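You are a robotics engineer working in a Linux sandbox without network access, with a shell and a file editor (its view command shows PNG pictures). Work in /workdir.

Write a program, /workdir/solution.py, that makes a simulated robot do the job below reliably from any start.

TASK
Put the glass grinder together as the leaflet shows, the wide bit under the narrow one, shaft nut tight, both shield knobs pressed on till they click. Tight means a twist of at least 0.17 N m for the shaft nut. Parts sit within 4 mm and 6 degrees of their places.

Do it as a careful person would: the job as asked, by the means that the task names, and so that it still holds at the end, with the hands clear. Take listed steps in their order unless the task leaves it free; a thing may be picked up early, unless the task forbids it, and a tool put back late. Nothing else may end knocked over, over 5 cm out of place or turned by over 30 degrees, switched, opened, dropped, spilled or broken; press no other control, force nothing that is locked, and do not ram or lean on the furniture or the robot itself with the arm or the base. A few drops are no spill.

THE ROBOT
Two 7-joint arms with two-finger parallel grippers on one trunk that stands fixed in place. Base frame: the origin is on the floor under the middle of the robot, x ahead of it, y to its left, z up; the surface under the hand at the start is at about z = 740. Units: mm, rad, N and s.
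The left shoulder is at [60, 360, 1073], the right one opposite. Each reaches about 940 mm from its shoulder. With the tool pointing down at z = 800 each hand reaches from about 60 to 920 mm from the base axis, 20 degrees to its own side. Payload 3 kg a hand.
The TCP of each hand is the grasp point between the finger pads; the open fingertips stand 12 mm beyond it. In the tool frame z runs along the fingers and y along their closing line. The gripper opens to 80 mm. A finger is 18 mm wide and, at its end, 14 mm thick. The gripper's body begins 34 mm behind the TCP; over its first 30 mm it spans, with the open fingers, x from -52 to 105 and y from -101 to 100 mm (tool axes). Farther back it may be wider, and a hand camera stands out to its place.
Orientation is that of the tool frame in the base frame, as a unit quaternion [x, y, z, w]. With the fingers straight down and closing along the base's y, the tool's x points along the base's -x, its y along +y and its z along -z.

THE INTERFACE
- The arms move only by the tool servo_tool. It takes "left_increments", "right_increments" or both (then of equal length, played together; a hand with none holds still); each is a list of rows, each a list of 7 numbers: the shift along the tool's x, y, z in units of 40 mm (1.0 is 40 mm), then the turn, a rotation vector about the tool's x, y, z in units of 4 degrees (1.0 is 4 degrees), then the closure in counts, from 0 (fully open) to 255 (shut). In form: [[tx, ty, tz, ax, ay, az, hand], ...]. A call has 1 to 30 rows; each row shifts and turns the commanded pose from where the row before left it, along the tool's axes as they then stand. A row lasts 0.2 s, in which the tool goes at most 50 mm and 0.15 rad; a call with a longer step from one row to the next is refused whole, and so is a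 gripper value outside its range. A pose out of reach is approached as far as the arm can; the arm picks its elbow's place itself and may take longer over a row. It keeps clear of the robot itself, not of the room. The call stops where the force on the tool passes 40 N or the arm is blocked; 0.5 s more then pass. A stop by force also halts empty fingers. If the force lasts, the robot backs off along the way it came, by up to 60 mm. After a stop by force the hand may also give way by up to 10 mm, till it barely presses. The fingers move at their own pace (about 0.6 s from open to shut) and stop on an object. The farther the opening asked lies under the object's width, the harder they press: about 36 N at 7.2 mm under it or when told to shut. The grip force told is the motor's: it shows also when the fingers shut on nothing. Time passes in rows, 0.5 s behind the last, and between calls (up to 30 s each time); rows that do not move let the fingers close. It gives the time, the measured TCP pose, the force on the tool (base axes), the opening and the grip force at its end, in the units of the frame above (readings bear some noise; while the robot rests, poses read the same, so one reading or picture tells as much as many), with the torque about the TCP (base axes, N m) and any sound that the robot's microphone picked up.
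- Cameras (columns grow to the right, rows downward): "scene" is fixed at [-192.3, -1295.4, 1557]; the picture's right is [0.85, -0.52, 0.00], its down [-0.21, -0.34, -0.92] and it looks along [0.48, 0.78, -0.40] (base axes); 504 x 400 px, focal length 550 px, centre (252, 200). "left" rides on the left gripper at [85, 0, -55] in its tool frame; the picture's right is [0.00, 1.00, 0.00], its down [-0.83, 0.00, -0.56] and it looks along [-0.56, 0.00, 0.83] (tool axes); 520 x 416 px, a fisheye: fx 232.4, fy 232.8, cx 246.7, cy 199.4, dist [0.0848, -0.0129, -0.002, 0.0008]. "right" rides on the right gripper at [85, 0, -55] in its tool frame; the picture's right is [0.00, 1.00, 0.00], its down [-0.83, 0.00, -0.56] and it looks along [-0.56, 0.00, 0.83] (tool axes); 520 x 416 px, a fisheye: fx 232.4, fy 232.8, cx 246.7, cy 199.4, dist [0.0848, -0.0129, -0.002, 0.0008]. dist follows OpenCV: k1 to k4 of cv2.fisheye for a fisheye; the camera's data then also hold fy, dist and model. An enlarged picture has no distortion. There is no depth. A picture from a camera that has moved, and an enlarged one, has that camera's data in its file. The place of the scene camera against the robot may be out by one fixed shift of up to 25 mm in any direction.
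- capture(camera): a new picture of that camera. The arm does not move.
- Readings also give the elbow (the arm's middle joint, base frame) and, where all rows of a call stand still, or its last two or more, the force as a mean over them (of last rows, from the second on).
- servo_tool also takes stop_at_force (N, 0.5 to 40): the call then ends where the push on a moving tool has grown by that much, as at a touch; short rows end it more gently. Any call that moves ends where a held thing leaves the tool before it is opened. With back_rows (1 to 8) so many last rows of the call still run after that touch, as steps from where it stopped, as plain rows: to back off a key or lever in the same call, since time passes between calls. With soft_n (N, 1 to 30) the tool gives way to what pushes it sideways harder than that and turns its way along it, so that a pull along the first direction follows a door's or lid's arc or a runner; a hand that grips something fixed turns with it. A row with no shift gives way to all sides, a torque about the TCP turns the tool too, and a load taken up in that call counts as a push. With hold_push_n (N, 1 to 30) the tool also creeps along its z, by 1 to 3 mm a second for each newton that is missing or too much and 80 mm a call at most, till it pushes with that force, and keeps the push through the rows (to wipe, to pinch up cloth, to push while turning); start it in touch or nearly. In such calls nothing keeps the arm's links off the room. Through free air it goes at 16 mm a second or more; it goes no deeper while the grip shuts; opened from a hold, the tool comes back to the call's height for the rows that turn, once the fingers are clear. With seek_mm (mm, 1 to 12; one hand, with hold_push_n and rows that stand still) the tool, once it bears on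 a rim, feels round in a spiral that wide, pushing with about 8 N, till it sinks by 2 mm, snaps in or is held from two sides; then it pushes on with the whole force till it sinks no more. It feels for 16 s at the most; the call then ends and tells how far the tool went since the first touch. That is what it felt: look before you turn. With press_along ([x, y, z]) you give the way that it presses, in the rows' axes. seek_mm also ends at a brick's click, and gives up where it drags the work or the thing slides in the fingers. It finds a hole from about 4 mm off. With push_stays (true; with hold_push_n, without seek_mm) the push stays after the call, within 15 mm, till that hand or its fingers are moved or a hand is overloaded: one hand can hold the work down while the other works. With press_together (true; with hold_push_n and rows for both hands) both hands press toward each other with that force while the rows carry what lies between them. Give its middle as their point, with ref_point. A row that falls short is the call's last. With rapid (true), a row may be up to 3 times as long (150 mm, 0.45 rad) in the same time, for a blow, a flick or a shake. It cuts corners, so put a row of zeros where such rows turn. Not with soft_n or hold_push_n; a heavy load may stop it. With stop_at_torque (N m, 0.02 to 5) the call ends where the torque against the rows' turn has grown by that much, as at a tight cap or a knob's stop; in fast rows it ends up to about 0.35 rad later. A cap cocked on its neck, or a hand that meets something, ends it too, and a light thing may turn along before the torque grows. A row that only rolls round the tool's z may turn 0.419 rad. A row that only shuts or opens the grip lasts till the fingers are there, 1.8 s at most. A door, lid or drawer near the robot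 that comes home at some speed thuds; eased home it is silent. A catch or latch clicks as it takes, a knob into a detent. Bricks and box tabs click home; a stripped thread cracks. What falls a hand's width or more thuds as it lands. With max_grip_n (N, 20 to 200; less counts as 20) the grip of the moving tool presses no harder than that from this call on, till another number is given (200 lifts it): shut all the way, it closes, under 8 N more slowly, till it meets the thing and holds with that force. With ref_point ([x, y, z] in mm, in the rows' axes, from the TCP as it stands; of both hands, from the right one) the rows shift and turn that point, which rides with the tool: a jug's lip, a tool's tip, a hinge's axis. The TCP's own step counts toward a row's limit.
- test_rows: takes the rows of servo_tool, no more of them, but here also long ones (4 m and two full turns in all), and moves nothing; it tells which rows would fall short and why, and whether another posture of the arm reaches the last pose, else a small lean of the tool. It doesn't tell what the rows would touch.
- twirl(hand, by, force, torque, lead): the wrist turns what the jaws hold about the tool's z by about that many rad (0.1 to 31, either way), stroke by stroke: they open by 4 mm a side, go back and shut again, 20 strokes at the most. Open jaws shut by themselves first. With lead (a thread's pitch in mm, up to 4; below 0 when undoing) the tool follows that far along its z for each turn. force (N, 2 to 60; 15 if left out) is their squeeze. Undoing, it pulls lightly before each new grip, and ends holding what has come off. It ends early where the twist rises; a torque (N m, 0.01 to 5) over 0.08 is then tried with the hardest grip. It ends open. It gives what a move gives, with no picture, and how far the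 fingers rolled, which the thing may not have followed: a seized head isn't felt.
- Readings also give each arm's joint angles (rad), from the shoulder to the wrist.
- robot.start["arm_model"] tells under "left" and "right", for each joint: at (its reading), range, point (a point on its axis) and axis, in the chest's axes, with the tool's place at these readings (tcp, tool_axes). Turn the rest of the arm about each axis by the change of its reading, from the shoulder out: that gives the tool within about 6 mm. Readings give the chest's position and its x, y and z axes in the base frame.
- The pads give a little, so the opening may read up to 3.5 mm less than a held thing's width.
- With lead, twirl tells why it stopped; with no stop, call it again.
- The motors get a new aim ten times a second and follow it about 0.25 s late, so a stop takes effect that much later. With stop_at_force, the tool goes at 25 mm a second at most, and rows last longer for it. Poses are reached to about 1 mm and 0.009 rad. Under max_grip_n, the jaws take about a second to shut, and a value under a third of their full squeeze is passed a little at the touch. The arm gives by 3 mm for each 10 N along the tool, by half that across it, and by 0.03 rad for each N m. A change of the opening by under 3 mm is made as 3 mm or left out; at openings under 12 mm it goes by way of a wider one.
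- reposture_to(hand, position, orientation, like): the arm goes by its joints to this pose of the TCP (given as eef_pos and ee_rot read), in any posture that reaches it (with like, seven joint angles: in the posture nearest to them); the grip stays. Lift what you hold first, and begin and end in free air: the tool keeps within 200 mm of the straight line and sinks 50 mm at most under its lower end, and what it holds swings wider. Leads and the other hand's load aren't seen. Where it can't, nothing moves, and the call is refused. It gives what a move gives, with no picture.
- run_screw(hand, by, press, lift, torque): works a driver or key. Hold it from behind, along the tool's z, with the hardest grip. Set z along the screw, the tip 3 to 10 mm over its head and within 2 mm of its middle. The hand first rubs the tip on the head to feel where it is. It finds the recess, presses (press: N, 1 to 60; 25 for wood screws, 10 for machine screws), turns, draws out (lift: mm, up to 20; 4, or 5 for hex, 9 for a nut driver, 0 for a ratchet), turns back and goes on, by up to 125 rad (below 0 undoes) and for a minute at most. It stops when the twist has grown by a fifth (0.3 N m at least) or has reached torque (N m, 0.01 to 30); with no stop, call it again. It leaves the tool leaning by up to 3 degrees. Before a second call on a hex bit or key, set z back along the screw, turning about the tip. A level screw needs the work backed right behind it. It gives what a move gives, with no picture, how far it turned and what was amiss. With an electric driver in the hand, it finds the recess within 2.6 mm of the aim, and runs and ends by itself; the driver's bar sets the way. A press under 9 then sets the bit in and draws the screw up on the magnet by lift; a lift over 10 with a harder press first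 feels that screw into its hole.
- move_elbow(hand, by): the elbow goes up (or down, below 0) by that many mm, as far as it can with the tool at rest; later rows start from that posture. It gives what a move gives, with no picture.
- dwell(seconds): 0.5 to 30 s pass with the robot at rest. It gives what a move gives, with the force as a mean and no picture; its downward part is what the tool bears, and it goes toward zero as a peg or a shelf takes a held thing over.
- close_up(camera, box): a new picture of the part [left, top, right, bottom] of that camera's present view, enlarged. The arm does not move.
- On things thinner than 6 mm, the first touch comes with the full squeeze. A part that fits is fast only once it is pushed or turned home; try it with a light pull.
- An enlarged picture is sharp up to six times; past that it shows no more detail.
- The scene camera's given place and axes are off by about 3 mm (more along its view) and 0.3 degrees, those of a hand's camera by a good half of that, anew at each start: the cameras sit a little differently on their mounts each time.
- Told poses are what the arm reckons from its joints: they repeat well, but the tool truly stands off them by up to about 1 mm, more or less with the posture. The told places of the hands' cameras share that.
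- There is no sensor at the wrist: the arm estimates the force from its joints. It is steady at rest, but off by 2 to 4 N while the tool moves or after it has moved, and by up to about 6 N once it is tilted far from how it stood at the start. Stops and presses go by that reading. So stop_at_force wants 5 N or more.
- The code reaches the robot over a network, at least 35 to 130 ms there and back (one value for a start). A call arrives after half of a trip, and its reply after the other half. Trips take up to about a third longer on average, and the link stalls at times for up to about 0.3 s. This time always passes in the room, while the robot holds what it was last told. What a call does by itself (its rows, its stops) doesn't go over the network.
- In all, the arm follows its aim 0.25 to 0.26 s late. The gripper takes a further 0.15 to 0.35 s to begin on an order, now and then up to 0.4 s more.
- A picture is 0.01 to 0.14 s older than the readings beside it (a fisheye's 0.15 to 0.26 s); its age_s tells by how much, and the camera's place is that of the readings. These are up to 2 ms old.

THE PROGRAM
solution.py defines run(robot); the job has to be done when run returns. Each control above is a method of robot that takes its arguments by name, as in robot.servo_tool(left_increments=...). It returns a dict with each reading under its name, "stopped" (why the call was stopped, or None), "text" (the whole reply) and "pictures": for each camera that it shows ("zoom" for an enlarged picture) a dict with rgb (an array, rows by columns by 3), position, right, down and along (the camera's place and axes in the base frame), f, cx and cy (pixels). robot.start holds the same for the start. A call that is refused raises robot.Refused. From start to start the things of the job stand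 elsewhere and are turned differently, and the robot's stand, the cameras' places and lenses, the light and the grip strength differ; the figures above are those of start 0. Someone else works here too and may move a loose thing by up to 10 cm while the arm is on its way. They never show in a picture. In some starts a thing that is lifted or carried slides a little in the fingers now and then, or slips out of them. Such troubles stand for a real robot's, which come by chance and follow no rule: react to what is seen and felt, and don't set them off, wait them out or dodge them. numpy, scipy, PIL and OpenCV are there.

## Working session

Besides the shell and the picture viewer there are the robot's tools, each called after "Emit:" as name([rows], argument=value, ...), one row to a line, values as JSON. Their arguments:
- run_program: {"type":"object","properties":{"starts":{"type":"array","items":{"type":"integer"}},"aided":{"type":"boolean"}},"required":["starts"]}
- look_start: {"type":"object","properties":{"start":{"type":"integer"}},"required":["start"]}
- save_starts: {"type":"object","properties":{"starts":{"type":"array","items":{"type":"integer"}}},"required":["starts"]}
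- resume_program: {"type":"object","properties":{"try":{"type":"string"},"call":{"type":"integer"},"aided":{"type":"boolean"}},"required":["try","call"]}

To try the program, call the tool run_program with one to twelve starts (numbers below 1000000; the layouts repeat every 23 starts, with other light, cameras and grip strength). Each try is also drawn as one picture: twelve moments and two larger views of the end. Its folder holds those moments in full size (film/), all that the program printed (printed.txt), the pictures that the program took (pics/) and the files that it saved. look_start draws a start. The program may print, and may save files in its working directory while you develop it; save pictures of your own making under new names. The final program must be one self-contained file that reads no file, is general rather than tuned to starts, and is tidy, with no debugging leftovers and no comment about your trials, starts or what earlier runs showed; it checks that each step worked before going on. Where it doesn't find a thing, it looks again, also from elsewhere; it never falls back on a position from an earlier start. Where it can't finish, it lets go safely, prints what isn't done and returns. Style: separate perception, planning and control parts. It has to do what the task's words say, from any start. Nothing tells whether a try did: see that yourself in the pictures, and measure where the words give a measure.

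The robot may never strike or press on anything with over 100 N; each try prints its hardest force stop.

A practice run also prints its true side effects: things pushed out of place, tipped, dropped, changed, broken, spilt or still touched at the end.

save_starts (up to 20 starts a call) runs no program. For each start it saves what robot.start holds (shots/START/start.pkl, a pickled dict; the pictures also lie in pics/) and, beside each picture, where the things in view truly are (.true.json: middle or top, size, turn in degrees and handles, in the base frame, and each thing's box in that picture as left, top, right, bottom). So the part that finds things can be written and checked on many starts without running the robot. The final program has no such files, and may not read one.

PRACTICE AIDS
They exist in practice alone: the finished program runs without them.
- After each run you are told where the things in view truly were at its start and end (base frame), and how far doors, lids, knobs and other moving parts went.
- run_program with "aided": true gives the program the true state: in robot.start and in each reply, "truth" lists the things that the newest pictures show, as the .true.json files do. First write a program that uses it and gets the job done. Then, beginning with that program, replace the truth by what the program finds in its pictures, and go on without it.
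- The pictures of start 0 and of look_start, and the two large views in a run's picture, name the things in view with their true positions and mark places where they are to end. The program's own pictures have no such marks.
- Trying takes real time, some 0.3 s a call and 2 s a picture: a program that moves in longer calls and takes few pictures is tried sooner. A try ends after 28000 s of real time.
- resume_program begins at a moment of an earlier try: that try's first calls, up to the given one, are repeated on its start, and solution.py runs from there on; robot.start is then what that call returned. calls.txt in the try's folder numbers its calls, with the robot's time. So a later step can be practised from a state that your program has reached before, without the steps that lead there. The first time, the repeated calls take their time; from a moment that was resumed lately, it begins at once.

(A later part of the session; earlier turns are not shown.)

```bash
cd /workdir; cat src/job.py
```

```text
from handle import *

# ======================================================================
# CONTROL: the job, step by step
# ======================================================================

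TRIES = 14
LIGHT_PUSH = 15.0
TWIST = 0.25
PITCH = 1.25
ROUGHLY, CLOSELY = belief((1, 1, 0.5), (0.05, 0.05, 0.06)), belief((0.5, 0.5, 0.4), (0.04, 0.04, 0.04))


class Job(Handler):
    """Puts the grinder together. placed holds the parts that are in or on their seats, secured the steps felt to hold."""

    def __init__(self, robot):
        super().__init__(robot)
        self.steps, self.placed, self.secured = leaflet_steps(), {}, set()
        self.slid, self.reserved, self.vetted, self.sought, self.doubted = [], [], set(), set(), set()
        self.is_housing_sure, self.misfits = True, 0

    @property
    def housing(self):
        return self.scene.of_kind(HOUSING)[0]

    @property
    def assembly(self):
        return [self.housing, *self.placed.values()]

    def seat_of(self, step):
        """Where a step's part belongs, going by the housing and by the parts that take it."""
        home = self.housing.pose
        mates = [(mate, place) for mate, place in step.mates if mate in self.placed]
        if not mates:
            return home @ step.seat
        planned = np.array([(*place, step.seat[2, 3] + step.entry) for _, place in mates])
        actual = np.array([carry(inverse(home) @ self.placed[mate].pose @ inverse(mate.seat), point)
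                           for (mate, _), point in zip(mates, planned)])
        swing = heading(actual[-1] - actual[0]) - heading(planned[-1] - planned[0])
        return home @ shift(*actual.mean(0)[:2]) @ turn(Z, swing) @ shift(*-planned.mean(0)[:2]) @ step.seat

    def above(self, step, height):
        return moved(self.seat_of(step), Z * height)

    def offset(self, step, pose):
        """How far a pose of a step's part is beside its seat, and above it."""
        way = carry(pose, step.kind.shape.centre) - carry(self.seat_of(step), step.kind.shape.centre)
        return length(way[:2]), way[2]

    def misfit(self, message):
        """A mishap that casts doubt on where the housing stands."""
        self.is_housing_sure = False
        self.misfits += 1
        return Mishap(message)

    def refit_mates(self, step, views):
        """Measures how the parts that take a step's part stand within the play of their own seats."""
        for mate in {mate for mate, _ in step.mates if mate in self.placed}:
            thing, lean = self.placed[mate], 1.0 if mate.kind is POST else 0.05
            trust = belief((0.4, 0.4, 0.1), (lean, lean, 0.3), pivot=-thing.kind.shape.centre)
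            pose, score = refit(thing.kind, thing.pose, views, self.scene.bodies(thing), trust)
            thing.pose = pose if score > DOUBTFUL else thing.pose

    def route_for(self, step, thing, bodies=None):
        """The route of a thing to a step's seat, or to a free spot if there is no step."""
        bodies = bodies or self.obstacles(thing)
        spot = find_free_spot(self.arms, Space(bodies + self.reserved))
        return plan_route(self.arms, thing, step, step and self.above(step, step.short), Space(bodies), spot, self.shunned)

    def slidable(self):
        """The groups of things that can be slid aside: the assembly, and each holder with what stands on it."""
        groups = [self.assembly]
        for holder in self.scene.of_kind(BOARD) + self.scene.of_kind(RACK):
            groups.append([holder] + [thing for thing in self.scene.things if holder.carries(thing)])
        return groups

    def loose(self, kind):
        return [thing for thing in self.scene.of_kind(kind) if thing not in self.placed.values()]

    def held(self):
        return next((arm.load for arm in self.arms if arm.load), None)

    def advance(self, thing, route):
        """Does the next leg of a route."""
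        if route.drag:
            self.drag(thing, route.pick, route.drag)
        elif route.pick.arm.load is None:
            self.fetch(thing, route.pick)
        elif route.rest:
            self.vetted.add(self.set_down(route.pick.arm, route.rest))
        else:
            self.hand_over(route.give, route.take)

    def set_aside(self, thing):
        """Moves a small thing, held or not, to a free place."""
        while thing in self.scene.things:
            route = self.route_for(None, thing)
            if route is None:
                raise Mishap(f"no hand can move the {thing.kind.name}")
            self.advance(thing, route)

    def make_room(self, thing):
        """Slides a large neighbour away from a thing that no hand can get at."""
        stuck = [kind for kind, home in self.slid if length(home - self.scene.of_kind(kind)[0].centre) < 5]
        plan = plan_room(self.arms, thing, [group for group in self.slidable() if stuck.count(group[0].kind) < 2], self.scene)
        if plan is None:
            self.forget(thing, may_stand=True)
            raise Mishap(f"no hand can get at the {thing.kind.name}")
        group, way, in_the_way = plan
        self.reserved += displaced(group, 0) + displaced(group, way)
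        for other in in_the_way:
            self.set_aside(other)
        self.slid.append((group[0].kind, group[0].centre))
        self.slide(group, way)

    def bring_out(self, thing):
        """Gets a hemmed-in thing within the hands' reach."""
        if not self.held() and self.route_for(None, thing) is None:
            self.make_room(thing)
        if thing.kind.can_be_set_down:
            self.set_aside(thing)
        for arm in self.arms:
            if arm.load:
                self.put_down(arm)

    def slide_back(self):
        """Undoes the last slide that made room."""
        kind, home = self.slid[-1]
        for group in self.slidable() * 2:
            if group[0].kind is kind and length(home - group[0].centre) > 8:
                self.slide(group, (home - group[0].centre) * (1, 1, 0))
        self.slid.pop()
        self.reserved = self.reserved if self.slid else []

    def first_stranded(self):
        """The first small part that no hand could bring to its seat when its turn comes, or None."""
        seats = {}
        for step in self.steps:
            for thing in [thing for thing in self.loose(step.kind) if thing not in seats and step not in self.placed][:1]:
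                if thing.kind.can_be_set_down and thing not in self.vetted:
                    bodies = [(other.kind.shape, seats.get(other, other.pose)) for other in self.scene.things if other is not thing]
                    if self.route_for(step, thing, self.scene.fixtures + bodies) is None:
                        return thing
                    self.vetted.add(thing)
                seats[thing] = self.seat_of(step)
        return None

    def seek(self, kind):
        """Looks for a missing thing, unless that has just been in vain."""
        if kind not in self.sought:
            self.sought.add(kind)
            self.look_for(kind)
            self.sought.remove(kind)

    def clear_the_way(self):
        """Finds what is missing, and brings out what the growing assembly would shut in."""
        for kind in LOOSE_KINDS:
            if len(self.scene.of_kind(kind)) < LOOSE_KINDS.count(kind):
                self.seek(kind)
        while thing := self.held() or self.first_stranded():
            self.bring_out(thing)
        while self.slid:
            self.slide_back()
        return True

    def take_up(self, step):
        """Gets a step's part into a hand that can seat it; returns the stance in which it can."""
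        for _ in range(12):
            things = [self.held()] if self.held() else self.loose(step.kind) or [self.look_for(step.kind)]
            routes = [(route, thing) for thing in things if thing.kind is step.kind and (route := self.route_for(step, thing))]
            route, thing = min(routes, key=lambda pair: pair[0].cost, default=(None, things[0]))
            if route is None:
                self.bring_out(thing)
            elif route.place and route.pick.arm.load:
                return route.place
            else:
                self.advance(thing, route)
        raise Mishap(f"the {step.name} does not come to lie as needed")

    def line_up(self, stance, step):
        """Brings a hand's load right over its seat, going by sight."""
        arm, shape, space = stance.arm, step.kind.shape, Space(self.obstacles())

        def load_and_seat():
            return np.vstack([carry(pose, shape.corners) for pose in (self.above(step, step.entry - 10), arm.load.pose)])

        def measure(views=None):
            if self.check_hold(arm, views):
                raise Mishap(f"the {step.name} has slid in the fingers")

        arm.hold = inverse(stance.tool) @ self.above(step, step.short)
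        height = next(height for height in itertools.count(step.entry + 30, 10)
                      if space.room(shape, self.above(step, height), 10) >= 10)
        self.go(arm, withdrawn(arm, arm.bearing(self.seat_of(step)), Z * height))
        wide = arm.views(carry(self.housing.pose, HOUSING.shape.corners))
        score = refit_group(self.scene, self.assembly, wide, levelled(self.housing.pose, TABLE), ROUGHLY)
        if score < UNLIKELY and step not in self.doubted:
            self.doubted.add(step)
            raise self.misfit("the housing is not where it was")
        measure()
        if step.kind.is_slim and (views := self.side_views(arm, load_and_seat())):
            measure(align(self.scene, self.assembly, views))
        arm.slide(withdrawn(arm, arm.bearing(self.seat_of(step)), Z * height))
        if arm.feel(arm.bearing(self.above(step, step.entry + 5)), TOUCH, 5.0):
            raise self.misfit(f"the {step.name} met something on its way down")
        close = arm.views(load_and_seat())
        measure(close)
        refit_group(self.scene, self.assembly, wide + close, levelled(self.housing.pose, TABLE), CLOSELY)
        self.refit_mates(step, wide + close)
        arm.aim(arm.bearing(self.above(step, step.entry + 2.5)))

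    def insert(self, arm, step, short):
        """Lets the load down till it is short mm above its seat; where it catches, feels for the way and pushes."""
        if step.push > LIGHT_PUSH:
            arm.set_opening(0)
        clicks, near = self.link.clicks, 5 if step.clicks else 3
        left = self.lower(arm, self.above(step, short))
        for _ in range(5):
            if left < near:
                break
            arm.press(step.push, [arm.pose] * 2, seek_mm=3)
            before, left = left, self.offset(step, arm.load.pose)[1] - short
            if before - left < 1.5:
                break
        if left < near and (self.link.clicks == clicks if step.clicks else left > 1.2):
            arm.press(step.push, [arm.pose] * 10)
        if step.clicks and self.link.clicks > clicks:
            self.secured.add(step)

    def screw_down(self, arm, step):
        """Starts the load on its thread and turns it till it is tight."""
        thing = arm.load
        if self.offset(step, thing.pose)[1] > step.entry and self.lower(arm, self.above(step, step.entry - 4)) > 5:
            arm.press(step.push, [arm.pose] * 2, seek_mm=3)
        arm.load = None
        self.placed[step] = thing
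        for _ in range(5):
            stopped = arm.act("twirl", hand=arm.name, by=31, force=15, torque=TWIST, lead=PITCH)["stopped"]
            if "rose to the torque" in str(stopped):
                self.secured.add(step)
                break
        thing.pose = self.seat_of(step)

    def drive(self, arm, step, short):
        """Puts the load, which is lined up, into its seat and lets it go."""
        thing = arm.load
        if step.screwed:
            self.screw_down(arm, step)
        else:
            self.insert(arm, step, short)
            if self.offset(step, thing.pose)[1] > step.entry - max(2.5, step.entry / 5):
                raise self.misfit(f"the {step.name} does not go into its seat")
        self.placed[step] = thing
        self.let_go(arm)
        self.inspect(step, arm.views(carry(thing.pose, thing.kind.shape.corners)))

    def drive_on(self, step):
        """Takes a new hold of a part that stands proud of its seat, and drives it on."""
        thing = self.placed[step]
        stance = plan_regrip(self.arms, step, self.seat_of(step), Space(self.obstacles(thing)))
        if stance is None:
            raise Mishap(f"no hand can get at the {step.name}")
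        height = self.offset(step, thing.pose)[1]
        thing.pose = self.above(step, height)
        stance.tool = moved(stance.tool, Z * height)
        hold = inverse(stance.tool) @ thing.pose
        self.take_hold(thing, stance)
        stance.arm.hold = hold
        del self.placed[step]
        self.drive(stance.arm, step, 0.0)

    def is_at_seat(self, step, thing, views, least):
        """Do pictures show a step's part at its seat? If so they set its pose, and whether it counts as placed."""
        align(self.scene, [part for part in self.assembly if part is not thing], views)
        seat, blockers = self.seat_of(step), self.scene.bodies(thing)
        pose, score = find_seated(step, seat, views, blockers)
        if score < least:
            return False
        self.placed[step], thing.pose = thing, rolled_right(step.kind, pose, views, blockers)
        (beside, height), slant = self.offset(step, pose), step.kind.gap(thing.pose, seat)[1]
        is_cocked = height >= 2.5 and math.radians(slant - step.kind.wobble) * step.kind.shape.radius > 3
        if beside > 3.2 or slant > 12 or is_cocked:
            del self.placed[step]
        elif height < 2.5:
            thing.pose = moved(pose, -Z * height) if step.kind.wobble > 1 else seat
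        return True

    def seat_views(self, step, count, views, *left_out):
        """Pictures of a seat and of the way into it, from so many other sides than some earlier ones."""
        centre = carry(self.above(step, step.entry / 3), step.kind.shape.centre)
        eyes = [view.eye for view in views] + edge_on(self.seat_of(step), centre) * step.kind.is_slim
        return self.look_at(centre, 12 + step.entry / 2 + step.kind.shape.radius, count, *left_out, earlier=eyes)

    def inspect(self, step, views):
        """Measures how a placed part sits in its seat; it is lost if it is not there at all."""
        thing = self.placed[step]
        for count in (1, 2):
            with contextlib.suppress(Mishap):
                views = views[-2:] + self.seat_views(step, count, views, thing)
            if self.is_at_seat(step, thing, views, LIKELY if count == 1 else DOUBTFUL):
                return
        self.forget(thing, may_stand=True)
        raise Mishap(f"the {step.name} is not in its seat")

    def look_in_seat(self, step):
        """Looks whether a part that went missing over its seat has come to rest in it."""
        thing = Thing(step.kind, self.seat_of(step))
        is_near = length((self.lost[step.kind] - thing.centre)[:2]) < 15
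        if is_near and self.is_at_seat(step, thing, self.seat_views(step, 2, []), LIKELY):
            self.recall(thing)

    def is_done(self, step):
        return (step in self.placed and self.offset(step, self.placed[step].pose)[1] < 1
                and (step in self.secured or not (step.screwed or step.clicks)))

    def forget(self, thing, may_stand=False):
        super().forget(thing, may_stand)
        self.placed = {step: part for step, part in self.placed.items() if part in self.scene.things}
        self.secured &= set(self.placed)

    def recover(self):
        """Draws the hands up from whatever they have met."""
        for arm in self.arms:
            if arm.pose[2, 3] < 1020:
                with contextlib.suppress(Mishap):
                    arm.servo(straight(arm.pose, withdrawn(arm, arm.pose, Z * 40), 5.0), stop_at_force=30)

    def attempt(self, step):
        """Works on a step; tells whether it is done."""
        if not self.is_housing_sure:
            self.is_housing_sure = True
            self.measure_housing(self.assembly)
        if self.misfits >= 3 and self.held() and self.held().kind.can_be_set_down:
            self.misfits = 0
            self.set_aside(self.held())
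        if step.kind in self.lost and step not in self.placed:
            self.look_in_seat(step)
        for kind in list(self.lost):
            self.seek(kind)
        if self.is_done(step):
            while self.slid:
                self.slide_back()
            return True
        if step in self.placed:
            self.drive_on(step)
        else:
            stance = self.take_up(step)
            self.line_up(stance, step)
            self.drive(stance.arm, step, step.short)
        return False

    def persist(self, name, work):
        """Does some work till it tells that it is done, over again after mishaps; tells whether it got done."""
        self.shunned, self.sought, self.misfits = [], set(), 0
        for _ in range(TRIES):
            try:
                if work():
                    return True
            except Exception as mishap:
                print(f"{name}: {mishap}")
                self.recover()
        return False

    def do(self, step):
        return self.persist(step.name, lambda: self.attempt(step)) or self.is_done(step)

    def put_down(self, arm):
        """Leaves a hand's load on a free part of the table."""
        thing, spot = arm.load, find_free_spot(self.arms, Space(self.obstacles()))
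        tool = moved(arm.pose, spot - thing.centre)
        corners = np.vstack([carry(tool @ arm.hold, thing.kind.shape.corners), carry(tool, hand_shape(80).corners)])
        tool = moved(tool, Z * (TABLE - corners[:, 2].min()))
        self.go(arm, moved(tool, Z * 40))
        arm.feel(moved(tool, -Z * 3), TOUCH, 3.0)
        self.let_go(arm)
        self.forget(thing, may_stand=True)

    def leave(self):
        """Empties the hands and draws them clear."""
        for arm in self.arms:
            if arm.load:
                self.put_down(arm)
        for arm in self.arms:
            self.park(arm)
        return True

    def assemble(self):
        """Does the steps in their order as far as it can; returns those that are not done."""
        if self.persist("survey", self.survey):
            self.persist("clearing the way", self.clear_the_way)
            for step in self.steps:
                if not self.do(step) and step not in self.placed:
                    break
        self.persist("leaving", self.leave)
        return [step for step in self.steps if not self.is_done(step)]


def run(robot):
    undone = Job(robot).assemble()
    print("Not done: " + ", ".join(step.name for step in undone) if undone else "The grinder is put together.")
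```

```bash
cd /workdir; sed -n '95,340p' src/parts.py
```

```text
def board_shape():
    """Origin between the two cups for the posts."""
    shape = Shape(3.0).box((-150, 29.7), (-52.3, 177.3), (0, 14), 1.7)
    for a in SIDES:
        shape.turned([(0, 14), (11, 14), (11, 32), (7.4, 32), (7.4, 14)], (0, 27.5 * a))
        shape.box((-20, 20), (108.5 + 25 * a, 116.5 + 25 * a), (14, 25), 1)
    return shape


def rack_shape():
    shape = Shape(2.5).box((-50, 50), (-66.8, 66.8), (0, 12), 1.5)
    for slot, a in itertools.product((-45, 0, 45), SIDES):
        shape.box((-42, 42), (slot + 2.1 * a, slot + 8 * a), (12, 28), 0.5)
    return shape


@functools.lru_cache(None)
def hand_shape(opening):
    """The gripper in the tool's frame, with its camera and the wrist behind it."""
    shape = Shape(3.0)
    for a in SIDES:
        for half, inner, outer, zs in ((9, 0, 14, (-6, 12)), (10, 4, 21, (-16, -6)), (10.5, 9, 26.5, (-34, -16))):
            shape.box((-half, half), (a * (opening / 2 + inner), a * (opening / 2 + outer)), zs, weight=0)
    for xs, half, zs in (((-21, 21), 101, (-52, -34)), ((-26, 26), 104, (-75, -52)), ((-33, 33), 104, (-115, -75)),
                         ((-52, -24), 18, (-82, -45)), ((71, 106), 14, (-82, -48)), ((26, 80), 6, (-98, -64)),
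                         ((-47, 47), 90, (-160, -112))):
        shape.box(xs, (-half, half), zs, weight=0)
    return shape.turned([(0, -260), (50, -260), (50, -160), (0, -160)], weight=0)


def pads_shapes(opening):
    """The black pads as plain blocks, and those of their edges that the hand's camera sees sharply."""
    blocks, edges = Shape(1.0), Shape(1.0)
    for a in SIDES:
        blocks.box((-8.8, 8.8), (a * (opening / 2 + 0.7), a * (opening / 2 + 9.5)), (-5.6, 9.25), foot=1)
        for ends in (((8.8, 9.5, -4.5), (8.8, 9.5, 7.3)), ((8.8, 2, 9.25), (8.8, 8.3, 9.25)), ((-8.8, 1.5, -5.6), (-8.8, 6, -5.6))):
            edges.line(*(ends + Y * opening / 2) * (1, a, 1), X, -Z)
    edges.skin = blocks.skin
    return blocks, edges


@dataclass(eq=False)
class Pinch:
    """Two faces by which a part can be held.

    Its frame closes along y; half is its extent along x and z; the part is wider by bulge on the fingers' way there.
    """
    pose: np.ndarray
    width: float
    half: tuple
    cost: float = 0.0
    bulge: float = 0.0

    @property
    def is_thin(self):
        """Are its faces the mere edges of a plate?"""
        return 0 < self.half[0] < 2

    def about(self, rotation):
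        """A turn in its frame, as a turn in the part's."""
        return self.pose @ rotation @ inverse(self.pose)


@dataclass(eq=False)
class Kind:
    """What is known about one sort of thing.

    Twins are turns that leave it the same, lies the ways it can rest; bears tells that things can lie on it, coloured
    how much of its rim shows its colour, squeeze by how many mm the fingers close on it if it is soft, and wobble by
    how many degrees it may lean about its x where it stands. A slim one shows only its edge to the hand that holds it.
    """
    name: str
    shape: Shape
    colour: str
    twins: list = field(default_factory=lambda: [np.eye(4)])
    lies: list = field(default_factory=lambda: [np.eye(4)])
    pinches: list = field(default_factory=list)
    is_round: bool = False
    is_slim: bool = False
    bears: bool = False
    coloured: float = 0.6
    squeeze: float = math.inf
    wobble: float = 0.4

    @property
    def is_soft(self):
        return math.isfinite(self.squeeze)

    @property
    def can_be_set_down(self):
        return self.shape.radius < 30

    def about_centre(self, rotation):
        return shift(*self.shape.centre) @ rotation @ shift(*-self.shape.centre)

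    def symmetries(self):
        spins = [turn(Z, angle) for angle in range(0, 360, 15 if self.is_round else 360)]
        return np.array([self.about_centre(spin @ twin) for twin in self.twins for spin in spins])

    def gap(self, a, b):
        """Distance and angle between two poses, as far as they can be told apart."""
        distance = length(carry(a, self.shape.centre) - carry(b, self.shape.centre))
        if self.is_round:
            return distance, min(angle_between((a @ twin)[:3, 2], b[:3, 2]) for twin in self.twins)
        return distance, min(gap(a @ twin, b)[1] for twin in self.twins)

    def lie_of(self, pose):
        """The way of resting that is nearest to a pose."""
        return max((lie @ twin for lie in self.lies for twin in self.symmetries), key=lambda lie: lie[2, :3] @ pose[2, :3])

    def resting(self, rotation, x, y, z):
        """Its pose with the given turn, its middle over (x, y) and its lowest point at z."""
        middle = carry(rotation, self.shape.centre)
        return moved(rotation, (x - middle[0], y - middle[1], z - carry(rotation, self.shape.corners)[:, 2].min()))


ROUND_ABOUT, OVER, ON_BACK, ON_END = turn(Z, 180), turn(X, 180), turn(X, 90), turn(Y, 90)
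BOX_TWINS = [SAME, ROUND_ABOUT, OVER, turn(Y, 180)]
ACROSS = turn(Z, 90)


def round_kind(name, shape, colour, twins, lies, **rest):
    width, _, height = shape.bounds[1] - shape.bounds[0]
    middle = shift(0, 0, height / 2)
    pinches = [Pinch(middle, round(width + 0.2), (0, height / 2 - 0.5)),
               Pinch(middle @ ON_BACK, height, (0.4 * width, 0.4 * width), 1.0)]
    return Kind(name, shape, colour, twins, lies, pinches, True, **rest)


def block_kind(name, colour, x, y, z, rounding, lies=(SAME, ON_BACK, ON_END), **rest):
    middle = shift(0, 0, z / 2)
    pinches = [Pinch(middle, y, (x / 2, z / 2)), Pinch(middle @ ACROSS, x, (y / 2, z / 2)),
               Pinch(middle @ ON_BACK, z, (x / 2, y / 2))]
    return Kind(name, block_shape(x, y, z, rounding), colour, BOX_TWINS, lies,
                [pinch for pinch in pinches if pinch.width < 70], **rest)


LEAFLET = Kind("leaflet", Shape(6).box((0, 4), (-210, 210), (5, 302), foot=1), "white", lies=[turn(Y, 30)])
HOUSING = Kind("housing", housing_shape(), "teal", bears=True, pinches=[
    Pinch(shift(0, 0, 122) @ turn(Z, yaw), 8, (0, 26)) for yaw in range(0, 180, 30)])
BOARD = Kind("board", board_shape(), "wood", bears=True, pinches=[
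    Pinch(shift(0, 112.5 + 25 * a, 19.5), 8, (20, 5.5)) for a in SIDES])
RACK = Kind("rack", rack_shape(), "wood", [SAME, ROUND_ABOUT], bears=True, pinches=[
    Pinch(shift(0, slot, 20), 16, (42, 8)) for slot in (0, 45)])
TRAY = Kind("water tray", tray_shape(), "white", [SAME, ROUND_ABOUT], bears=True, coloured=0.4, pinches=[
    Pinch(shift(0, 73.5, 14), 3, (60, 10)), Pinch(shift(88.5, 0, 14) @ ACROSS, 3, (45, 10))])
GRID = Kind("work grid", grid_shape(), "grey", lies=[SAME, turn(Y, 188)], bears=True, pinches=[
    Pinch(shift(42.5, 0, 11) @ ACROSS, 4, (75, 6)), Pinch(shift(8.1, 0, 7.6) @ turn(Y, -8) @ ACROSS, 74.4, (8, 2.5), 9.0)])
SHIELD = Kind("eye shield", shield_shape(), "grey", [SAME, ROUND_ABOUT], bears=True, pinches=[
    Pinch(shift(0, 0, 12), 12, (30, 8)), Pinch(shift(0, 0, 12) @ ACROSS, 60, (6, 8), 1.5)])
SEAL = round_kind("shaft seal", ring_shape(12, 8, 0.9, 4.15, 0.1), "red", [SAME, OVER], [SAME, ON_END], squeeze=3.0)
WIDE_BIT = round_kind("wide bit", ring_shape(12.55, 25, 0.5, 4.2, 1, (4, 21)), "brass", [SAME, OVER], [SAME, ON_END])
NARROW_BIT = round_kind("narrow bit", ring_shape(8.5, 20, 0.5, 4.2, 1, (7, 13)), "brass", [SAME, OVER], [SAME, ON_END])
NUT = round_kind("shaft nut", ring_shape(12.4, 12, 0.2, 4.2, 0.1), "black", [SAME, OVER], [SAME, ON_END])
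KNOB = round_kind("shield knob", knob_shape(), "black", [SAME], [SAME, ON_END, OVER])
POST = Kind("shield post", post_shape(), "grey", lies=[SAME, turn(Y, 88.5)], is_round=True, coloured=0.0,
            pinches=[Pinch(shift(0, 0, 60), 12, (0, 50), bulge=12)])
FILLER = block_kind("filler block", "blue", 24, 16, 25, 1)
SPONGE = block_kind("wick sponge", "yellow", 24, 16, 42, 1.5, squeeze=3.5)
GUARD_LIES = [turn(X, 2.5), ON_BACK, turn(X, 2.5) @ ON_END]
WIDE_GUARD, NARROW_GUARD = (block_kind(name, "yellow", width, 3, 85, 0.5, GUARD_LIES, is_slim=True, wobble=5.0)
                            for name, width in (("wide guard", 160), ("narrow guard", 56)))
FENCE = Kind("fence", fence_shape(), "orange", [SAME, ROUND_ABOUT], [SAME, ON_BACK, OVER], is_slim=True, pinches=[
    Pinch(shift(0, 0, 16), 12, (55, 8)), Pinch(shift(0, 0, 16) @ ON_BACK, 16, (36, 6))])

# The holders, and what stands in them when the kit is laid out.
LOADS = {BOARD: [(POST, (0, 27.5, 14)), (POST, (0, -27.5, 14))],
         RACK: [(WIDE_GUARD, (0, -45, 12)), (NARROW_GUARD, (0, 0, 12)), (NARROW_GUARD, (0, 45, 12))]}
# The things that can be slid along the table, and by what they may be taken for that.
HANDLES = {HOUSING: [HOUSING, NUT, POST], BOARD: [BOARD], RACK: [RACK, NARROW_GUARD]}


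def loaded(holder, colour):
    shape = Shape(holder.shape.spacing).joined(holder.shape, np.zeros(3))
    for kind, offset in LOADS[holder]:
        shape.joined(kind.shape, np.array(offset))
    return Kind(holder.name, shape, colour, coloured=0.3)


@dataclass(eq=False)
class Step:
    """A part's seat in the housing's frame.

    It begins to engage entry mm above the seat. Its mates are the earlier steps whose parts take it, each with the
    place where they meet. The first grasp takes it no farther than short mm above the seat, with up to push N.
    """
    name: str
    kind: Kind
    seat: np.ndarray
    entry: float
    mates: list = field(default_factory=list)
    short: float = 0.0
    push: float = 12.0
    screwed: bool = False
    clicks: bool = False


def leaflet_steps():
    """The leaflet's steps, in its order."""
    tray = Step("water tray", TRAY, shift(0, 0, DECK), 15)
    grids = [Step("work grid", GRID, turn(Z, 90 - 90 * a) @ shift(45, 0, 94), 6, [(tray, (68 * a, 52 * b)) for b in SIDES])
             for a in SIDES]
    posts = [Step("shield post", POST, shift(107 * a, 0, DECK), 22) for a in SIDES]
    pins = [(post, (107 * a, 0)) for a, post in zip(SIDES, posts)]
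    return [
        tray,
        Step("shaft seal", SEAL, shift(0, 0, 85), 65, short=25, push=28),
        Step("filler block", FILLER, shift(0, -23, 74), 6, [(tray, (12 * a, -23)) for a in SIDES]),
        Step("wick sponge", SPONGE, shift(0, 23, 74), 6, [(tray, (12 * a, 23)) for a in SIDES]),
        Step("wide bit", WIDE_BIT, shift(0, 0, 93), 57),
        Step("narrow bit", NARROW_BIT, shift(0, 0, 118), 32),
        Step("shaft nut", NUT, shift(0, 0, 138), 12, screwed=True),
        *grids,
        Step("fence", FENCE, shift(0, -52, 91), 8, [(grid, (40 * a, -52)) for a, grid in zip(SIDES, grids)]),
        Step("wide guard", WIDE_GUARD, shift(0, 90, DECK), 14),
        *[Step("narrow guard", NARROW_GUARD, shift(105 * a, 50, DECK) @ ACROSS, 14) for a in SIDES],
        *posts,
        Step("eye shield", SHIELD, shift(0, 0, 186), 12, pins),
        *[Step("shield knob", KNOB, shift(*place, 190), 8, [(post, place)], push=30, clicks=True) for post, place in pins]]


@dataclass(eq=False)
class Thing:
    """One piece of the kit, and where it is thought to be."""
    kind: Kind
    pose: np.ndarray

    @property
    def centre(self):
        return carry(self.pose, self.kind.shape.centre)

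    @property
    def body(self):
        return self.kind.shape, self.pose

    @property
    def is_flat_guard(self):
        return self.kind in (WIDE_GUARD, NARROW_GUARD) and abs(self.pose[2, 1]) > 0.9

    def carries(self, other):
        """Does another thing rest on its base, and not on the table?"""
        low, high = self.kind.shape.boxes[0]
        middle = carry(inverse(self.pose), other.centre)[:2]
        lowest = carry(inverse(self.pose) @ other.pose, other.kind.shape.corners)[:, 2].min()
        return (middle > low[:2]).all() and (middle < high[:2]).all() and abs(lowest - high[2]) < 5
```

```bash
cd /workdir; cat src/control.py; sed -n '1,200p' src/plan.py
```

```text
from plan import *

# ======================================================================
# CONTROL: one arm
# ======================================================================

WIDEST = 80.1
MOST_ROWS = 30
SQUASH = 8.0


class Mishap(Exception):
    """Something did not go as planned; the step is to be tried anew."""


class Link:
    """The robot's interface, its newest readings, and how many clicks it has heard."""

    def __init__(self, robot):
        self.robot, self.readings = robot, dict(robot.start)
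        self.is_settled, self.clicks = True, 0

    def call(self, name, **arguments):
        try:
            reply = getattr(self.robot, name)(**arguments)
        except self.robot.Refused as refusal:
            raise Mishap(f"{name} was refused: {refusal}")
        self.readings.update(reply)
        self.is_settled = name in ("dwell", "close_up")
        self.clicks += bool(re.search("heard:.*(click|snap)", reply["text"]))
        return reply

    def settle(self):
        if not self.is_settled:
            self.call("dwell", seconds=0.5)


def eased(start, leg):
    """The same way from a start pose, begun and ended gently."""
    poses, rows = [start, *leg], np.arange(len(leg) + 2)
    speeds = np.minimum(np.minimum(rows + 1, len(rows) - rows), 3)
    marks = np.cumsum(speeds) / speeds.sum() * len(leg) - 1e-9
    return [between(poses[int(mark)], poses[int(mark) + 1], mark % 1) for mark in marks]


class Arm:
    """An arm with its hand and its camera.

    load is the thing it holds, hold that thing's pose in the tool's frame; on_loss is told when the load is gone.
    """

    def __init__(self, link, name, side, on_loss):
        self.link, self.name, self.side, self.on_loss = link, name, side, on_loss
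        self.kinematics = Kinematics(link.readings, name)
        self.camera = Camera(link.readings["pictures"][name])
        self.closure = 0.0
        self.load = self.hold = self.grasp = None

    def reading(self, name):
        return np.array(self.link.readings[f"{self.name}_{name}"], float)

    @property
    def pose(self):
        return frame(Rotation.from_quat(self.reading("ee_rot")).as_matrix(), self.reading("eef_pos"))

    @property
    def joints(self):
        return self.reading("joint angles")

    @property
    def opening(self):
        return float(self.reading("grip_width"))

    def bearing(self, pose):
        """The hand's pose that gives its load a pose."""
        return pose @ inverse(self.hold)

    def act(self, name, **arguments):
        reply = self.link.call(name, **arguments)
        if self.load:
            self.load.pose = self.pose @ self.hold
            if "left the tool" in str(reply["stopped"]):
                self.link.settle()
                self.check_grip()
                raise Mishap(f"the {self.load.kind.name} has slipped")
        return reply

    def servo(self, poses, **options):
        """One row to each pose."""
        rows, last = [], self.pose
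        for pose in poses:
            step, last = inverse(last) @ pose, pose
            rows.append([*map(float, step[:3, 3] / 40), *map(float, np.degrees(rotvec(step[:3, :3])) / 4), self.closure])
        return self.act("servo_tool", **{f"{self.name}_increments": rows}, **options)

    def reposture(self, pose, joints):
        """Goes by the joints to a pose, in a posture like the given one."""
        self.act("reposture_to", hand=self.name, position=pose[:3, 3].tolist(), like=joints.tolist(),
                 orientation=Rotation.from_matrix(pose[:3, :3]).as_quat().tolist())

    def unwind(self):
        """Brings an elbow that has strayed back over the shoulder; the hand stays where it is."""
        (upright,), (spare,) = self.kinematics.solve([self.pose])
        strayed, pose = self.joints, self.pose
        count = math.floor(abs(strayed[2]) / 0.3) if spare > 0.1 and abs(upright[6] - strayed[6]) < 1.9 else 0
        for joints in np.linspace(strayed, upright, count + 1)[1:]:
            with contextlib.suppress(Mishap):
                self.reposture(pose, joints)

    def swing(self, postures):
        """Goes through some postures."""
        for joints in postures:
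            self.reposture(self.kinematics.forward(joints[None])[0][0], joints)

    def follow(self, legs):
        """Goes along legs of poses through free air."""
        calls, last = [[]], self.pose
        for leg in legs:
            if not leg or len(leg) == 1 and max(gap(last, leg[0])) < 0.05:
                continue
            for part in np.array_split(leg, math.ceil(len(leg) / (MOST_ROWS - 2))):
                poses, last = eased(last, part), part[-1]
                calls += [[]] if len(calls[-1]) + len(poses) > MOST_ROWS else []
                calls[-1] += poses
        for poses in filter(None, calls):
            stopped = self.servo(poses)["stopped"]
            if not stopped and 6 < gap(self.pose, poses[-1])[0] < 30:
                stopped = self.servo(straight(self.pose, poses[-1], 10.0))["stopped"]
            distance, angle = gap(self.pose, poses[-1])
            if stopped or distance > 12 or angle > 5:
                raise Mishap(f"the {self.name} arm did not get through: {stopped or 'out of reach'}")

    def slide(self, target, step=20.0):
        self.follow([straight(self.pose, target, step)])

    def aim(self, target):
        """Goes to a pose close by, and works off what the joints' friction leaves."""
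        self.slide(target, 8.0)
        for _ in range(3):
            self.link.settle()
            distance, angle = gap(self.pose, target)
            if distance < 0.45 and angle < 0.35:
                break
            self.servo([between(self.pose, target, 0.6)])

    def feel(self, target, force, step):
        """Goes straight to a target in rows of step mm unless something resists; tells whether it did."""
        poses = straight(self.pose, target, step, 2.0)
        for first in range(0, len(poses), MOST_ROWS):
            if self.servo(poses[first:first + MOST_ROWS], stop_at_force=force)["stopped"]:
                return True
        return False

    def press(self, force, poses, **options):
        """Pushes straight down with a force while it goes through some poses."""
        self.servo(poses, hold_push_n=force, press_along=(-self.pose[2, :3]).tolist(), **options)

    def set_opening(self, opening):
        self.closure = float(np.clip(255 * (1 - opening / WIDEST), 0, 255))
        if self.servo([self.pose])["stopped"]:
            self.servo([self.pose])

    def grip(self, thing, grasp, hold):
        """Shuts the fingers on a thing, which then has the given pose in the tool's frame."""
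        self.set_opening(max(grasp.width - thing.kind.squeeze, 0))
        self.load, self.grasp, self.hold = thing, grasp, hold
        self.check_grip(SQUASH if thing.kind.is_soft else SQUASH / 2)

    def check_grip(self, squash=SQUASH):
        """Makes sure by feel that the load is in the fingers; a slack grip on a soft one is tightened first."""
        thing = self.load
        if thing.kind.is_soft and self.reading("finger_force") < 1.0 and self.opening > self.grasp.width - SQUASH + 3.5:
            self.set_opening(self.opening - 3.2)
        if self.reading("finger_force") < 1.0 or not -squash < self.opening - self.grasp.width < 2.0 or self.opening < 0.4:
            self.release()
            self.on_loss(thing)
            raise Mishap(f"the {thing.kind.name} is not in the fingers")

    def release(self):
        self.load = None
        self.set_opening(self.grasp.opening)

    def picture(self, box):
        self.link.settle()
        picture = self.link.call("close_up", camera=self.name, box=box)["pictures"]["zoom"]
        return View(picture, self.reading("eef_pos"), self.opening, self.camera)

    def calibrate(self):
        """Finds the camera's true place on the tool from pictures of the pads."""
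        shifts = []
        for opening in (70, 50, 30):
            self.set_opening(opening)
            shifts.append(camera_shift(self.views(carry(self.pose, pads_shapes(opening)[0].corners))[0]))
        self.camera.mount = moved(self.camera.mount, np.median(shifts, axis=0))
        self.set_opening(60)

    def views(self, points):
        """Enlarged pictures that show some points."""
        self.link.settle()
        return [self.picture(box) for box in self.camera.boxes(self.pose, points)]
from space import *

# ======================================================================
# PLANNING: grasps, and routes from where a part lies to its seat
# ======================================================================

PAD = np.array([(x, 0, z) for x in np.arange(-8.5, 9) for z in np.arange(-5.5, 12)])
PAD_WEIGHTS = np.clip((9 - np.maximum(abs(PAD[:, 0]), abs(PAD[:, 2] - 3))) / 2.5, 0, 1)
LEAST_ROOM = 1.2
HOVER = 4.0


@dataclass(eq=False)
class Grasp:
    """A pose of the hand in a part's frame."""
    kind: Kind
    pose: np.ndarray
    pinch: Pinch
    cost: float = 0.0
    is_by_tips: bool = False

    @property
    def width(self):
        return self.pinch.width

    @property
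    def opening(self):
        return min(max(round(self.width + self.pinch.bulge) + 9, 13), 80)

    def fits(self):
        """Does the hand, shut and open, touch the part with its pads alone?"""
        return all(clearance(hand_shape(opening), self.pose, self.kind.shape, SAME, 2.0) >= LEAST_ROOM
                   for opening in (round(self.width) + 4, self.opening))


@dataclass
class Stance:
    """An arm that holds a part somewhere, and how wide its fingers part there."""
    arm: object
    grasp: Grasp
    tool: np.ndarray
    cost: float
    opening: int

    @property
    def part(self):
        return self.tool @ inverse(self.grasp.pose)


@dataclass
class Route:
    """A pick, and what follows it: the part is placed, set down to rest, given to the other hand or dragged."""
    cost: float
    pick: Stance
    place: Stance = None
    rest: Stance = None
    give: Stance = None
    take: Stance = None
    drag: Stance = None


def way_out(tool):
    """The way along which open fingers come to a standing part and leave it: as steep as their pads allow."""
    closing = tool[:3, 1]
    return unit(Z - closing * closing[2]) if abs(closing[2]) < 0.7 else -tool[:3, 2]


def pinch_grasps(kind, pinch):
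    """The grasps on one pair of faces, priced by how much of the pads bears and how far off centre."""
    half, is_round = np.maximum(pinch.half, 0.5), pinch.half[0] == 0
    reaches, most_ticks = half + (5.5 if is_round else 4, 6), 6 if kind.can_be_set_down else 8
    ticks = [np.linspace(-reach, reach, 2 * min(math.ceil(reach / 1.5), most_ticks) + 1) for reach in reaches]
    places = np.array([(u, 0, v) for u, v in itertools.product(*ticks)])
    centre = carry(inverse(pinch.pose), kind.shape.centre)
    rows = []
    for angle in range(0, 360, 15):
        tool = turn(Y, angle) @ shift(0, 0, -3)
        touch = (places[:, None] + carry(tool, PAD))[..., ::2]
        weights = np.clip(half + 0.5 - abs(touch), 0, 1).prod(2) * PAD_WEIGHTS
        bearing = weights.sum(1)
        middles = (touch * weights[..., None]).sum(1) / (bearing[:, None] + 1e-9)
        rows += [(moved(tool, place), *row) for place, *row in zip(places, bearing, middles - centre[::2])]
    most = max(bearing for _, bearing, _ in rows)
    for tool, bearing, lever in rows:
        if bearing > 0.3 * most:
            aside = abs(tool[0, 3] + 3 * tool[0, 2]) / 8 if is_round else 0
            cost = pinch.cost + 3 * (1 - bearing / most) ** 2 + (lever[0] / 55) ** 2 + abs(lever[1]) / 150 + aside
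            yield Grasp(kind, pinch.pose @ tool, pinch, cost)
            yield Grasp(kind, pinch.pose @ tool @ ROUND_ABOUT, pinch, cost)


def tip_grasps(kind, pinch):
    """The grasps on a flat plate's edges: the fingertips are level with its top, and feel their way on from there."""
    for along, lean in itertools.product(np.linspace(-0.8, 0.8, 7) * pinch.half[1], range(-45, 46, 15)):
        tool = turn(Y, 90 + lean)
        tip = max(carry(tool, [(9 * side, 0, 12) for side in SIDES]), key=lambda corner: corner[0])
        tool = pinch.pose @ moved(tool, (-pinch.half[0], 0, along) - tip * (1, 1, lean != 0))
        for roll in (SAME, ROUND_ABOUT):
            yield Grasp(kind, tool @ roll, pinch, 2.5 + abs(lean) / 30 + (along / 55) ** 2, True)


@functools.lru_cache(None)
def grasps_of(kind, lies_flat=False):
    """All grasps of a part that differ by more than its symmetries, the cheapest first."""
    found = {}
    for pinch in kind.pinches:
        for grasp in itertools.chain(pinch_grasps(kind, pinch), tip_grasps(kind, pinch) if lies_flat and pinch.is_thin else ()):
            twins = np.round((kind.symmetries @ grasp.pose)[:, :3].reshape(-1, 12) * 10 + 0.013).astype(int)
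            found.setdefault(tuple(twins[np.lexsort(twins.T)[0]]), grasp)
    return sorted(found.values(), key=lambda grasp: grasp.cost)


class Station:
    """The ways in which an arm can hold a part that stands in one of some poses, worked out as needed.

    poses_for(pinch) gives those poses, and by how many degrees each is askew to how the part truly lies.
    """

    def __init__(self, arm, space, poses_for, grasps, among=True, least=LEAST_ROOM, shunned=(), part=None):
        self.arm, self.space, self.grasps, self.least, self.part = arm, space, grasps, least, part
        self.poses_for, self.costs, self.known = functools.lru_cache(None)(poses_for), {}, {}
        self.bounds, among = np.full(len(grasps), np.inf), np.broadcast_to(among, len(grasps))
        for pinch in {grasp.pinch for grasp in grasps}:
            numbers = np.flatnonzero(among & [grasp.pinch is pinch for grasp in grasps])
            poses, skews = self.poses_for(pinch)
            for batch in np.array_split(numbers, len(numbers) * len(poses) // 30000 + 1) if len(numbers) * len(poses) else ():
                tools = poses[None] @ np.array([grasps[k].pose for k in batch])[:, None]
                costs = self._price(tools, hand_shape(grasps[batch[0]].opening), shunned) + (skews / 14) ** 2
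                self.bounds[batch] = costs.min(1)
                self.costs.update((k, row.astype(np.float32)) for k, row in zip(batch, costs) if row.min() < np.inf)

    def _price(self, tools, hand, shunned):
        lowest = (tools[..., 2, :3] @ hand.corners.T).min(-1) + tools[..., 2, 3]
        costs = np.where(lowest > TABLE + self.least, reach_cost(self.arm, tools), np.inf)
        near = np.isfinite(costs)
        if near.sum() > 200:
            costs[near] += np.where(self.space.is_under(hand, tools[near]), 0, np.inf)
        for tool in shunned:
            alike = (tools[..., :3, :3] * tool[:3, :3]).sum((2, 3)) > 2.85
            costs += 2.0 * (alike & (np.linalg.norm(tools[..., :3, 3] - tool[:3, 3], axis=2) < 15))
        return costs

    def best(self, k):
        """The cheapest stance for the k-th grasp, or None."""
        if k not in self.known:
            self.known[k] = self._work_out(k) if self.grasps[k].fits else None
        return self.known[k]

    def _work_out(self, k):
        grasp, (poses, skews), best = self.grasps[k], self.poses_for(self.grasps[k].pinch), None
        near = np.argsort(self.costs[k])[:min(16, np.isfinite(self.costs[k]).sum())]
        openings = np.minimum(grasp.opening + np.round(0.45 * skews).astype(int), 80)
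        stances = [Stance(self.arm, grasp, poses[s] @ grasp.pose, self.costs[k][s], openings[s]) for s in near]
        if len(stances) < 5:
            stances = [each for each in stances if self.space.room(hand_shape(each.opening), each.tool, 2.0) >= self.least]
        if not stances:
            return None
        postures, spare = self.arm.kinematics.solve([stance.tool for stance in stances])
        costs = [stance.cost for stance in stances] + joint_cost(spare) + 0.1 * abs(postures[:, 6] - self.arm.joints[6])
        for s in np.argsort(costs):
            if costs[s] < (best.cost - 0.1 if best else np.inf) and self.space.link_room(self.arm, postures[s]) > 5:
                stances[s].cost = float(costs[s] + self._squeeze(stances[s]))
                best = stances[s] if stances[s].cost < (best.cost if best else np.inf) else best
        return best

    def _squeeze(self, stance):
        """A price for how narrowly the hand gets to a stance and shuts there; infinite if it does not."""
        grasp, tool, hand, least = stance.grasp, stance.tool, hand_shape(stance.opening), self.least
        room = self.space.room(hand, tool, 7.0, least)
        if room < least or self.part and clearance(hand, tool, *self.part, 3.0) < 2.0:
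            return np.inf
        above = 14.0
        for rise in (50, 30, 12):
            above = above if above < least else self.space.room(hand, withdrawn(self.arm, tool, way_out(tool) * rise), above, least)
        if above < least or self.space.room(hand_shape(round(grasp.width) - 3 * grasp.kind.is_soft), tool, 1.0) < least - 1.2:
            return np.inf
        return (1 - room / 7) ** 2 + 2 * (1 - above / 14) ** 2


def exactly(poses):
    """For a station: the same poses whatever the pinch, and none of them askew."""
    return lambda pinch: (poses, np.zeros(len(poses)))


def roughly(thing):
    """For a station: the poses into which the closing fingers can swing or tip a thing."""
    def poses_for(pinch):
        angles = (0, -8, 8, -16, 16, -26, 26)
        pairs = itertools.product(angles[:1] if pinch.is_thin else angles, angles)
        pairs = [pair for pair in pairs if length(pair) < (28 if thing.kind.can_be_set_down else 17)]
        true = thing.pose @ thing.kind.symmetries
        poses = true[:, None] @ np.array([pinch.about(turn(X, a) @ turn(Z, b)) for a, b in pairs])
        tips = abs((poses - true[:, None])[..., 2, :3] @ pinch.pose[:3, 1])
        return poses[tips < 0.3], np.tile([length(pair) for pair in pairs], (len(true), 1))[tips < 0.3]
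    return poses_for


def broadside(kind, pose, way, least):
    """For a station: the poses of a thing in which a pinch closes along a way, by at least some cosine."""
```

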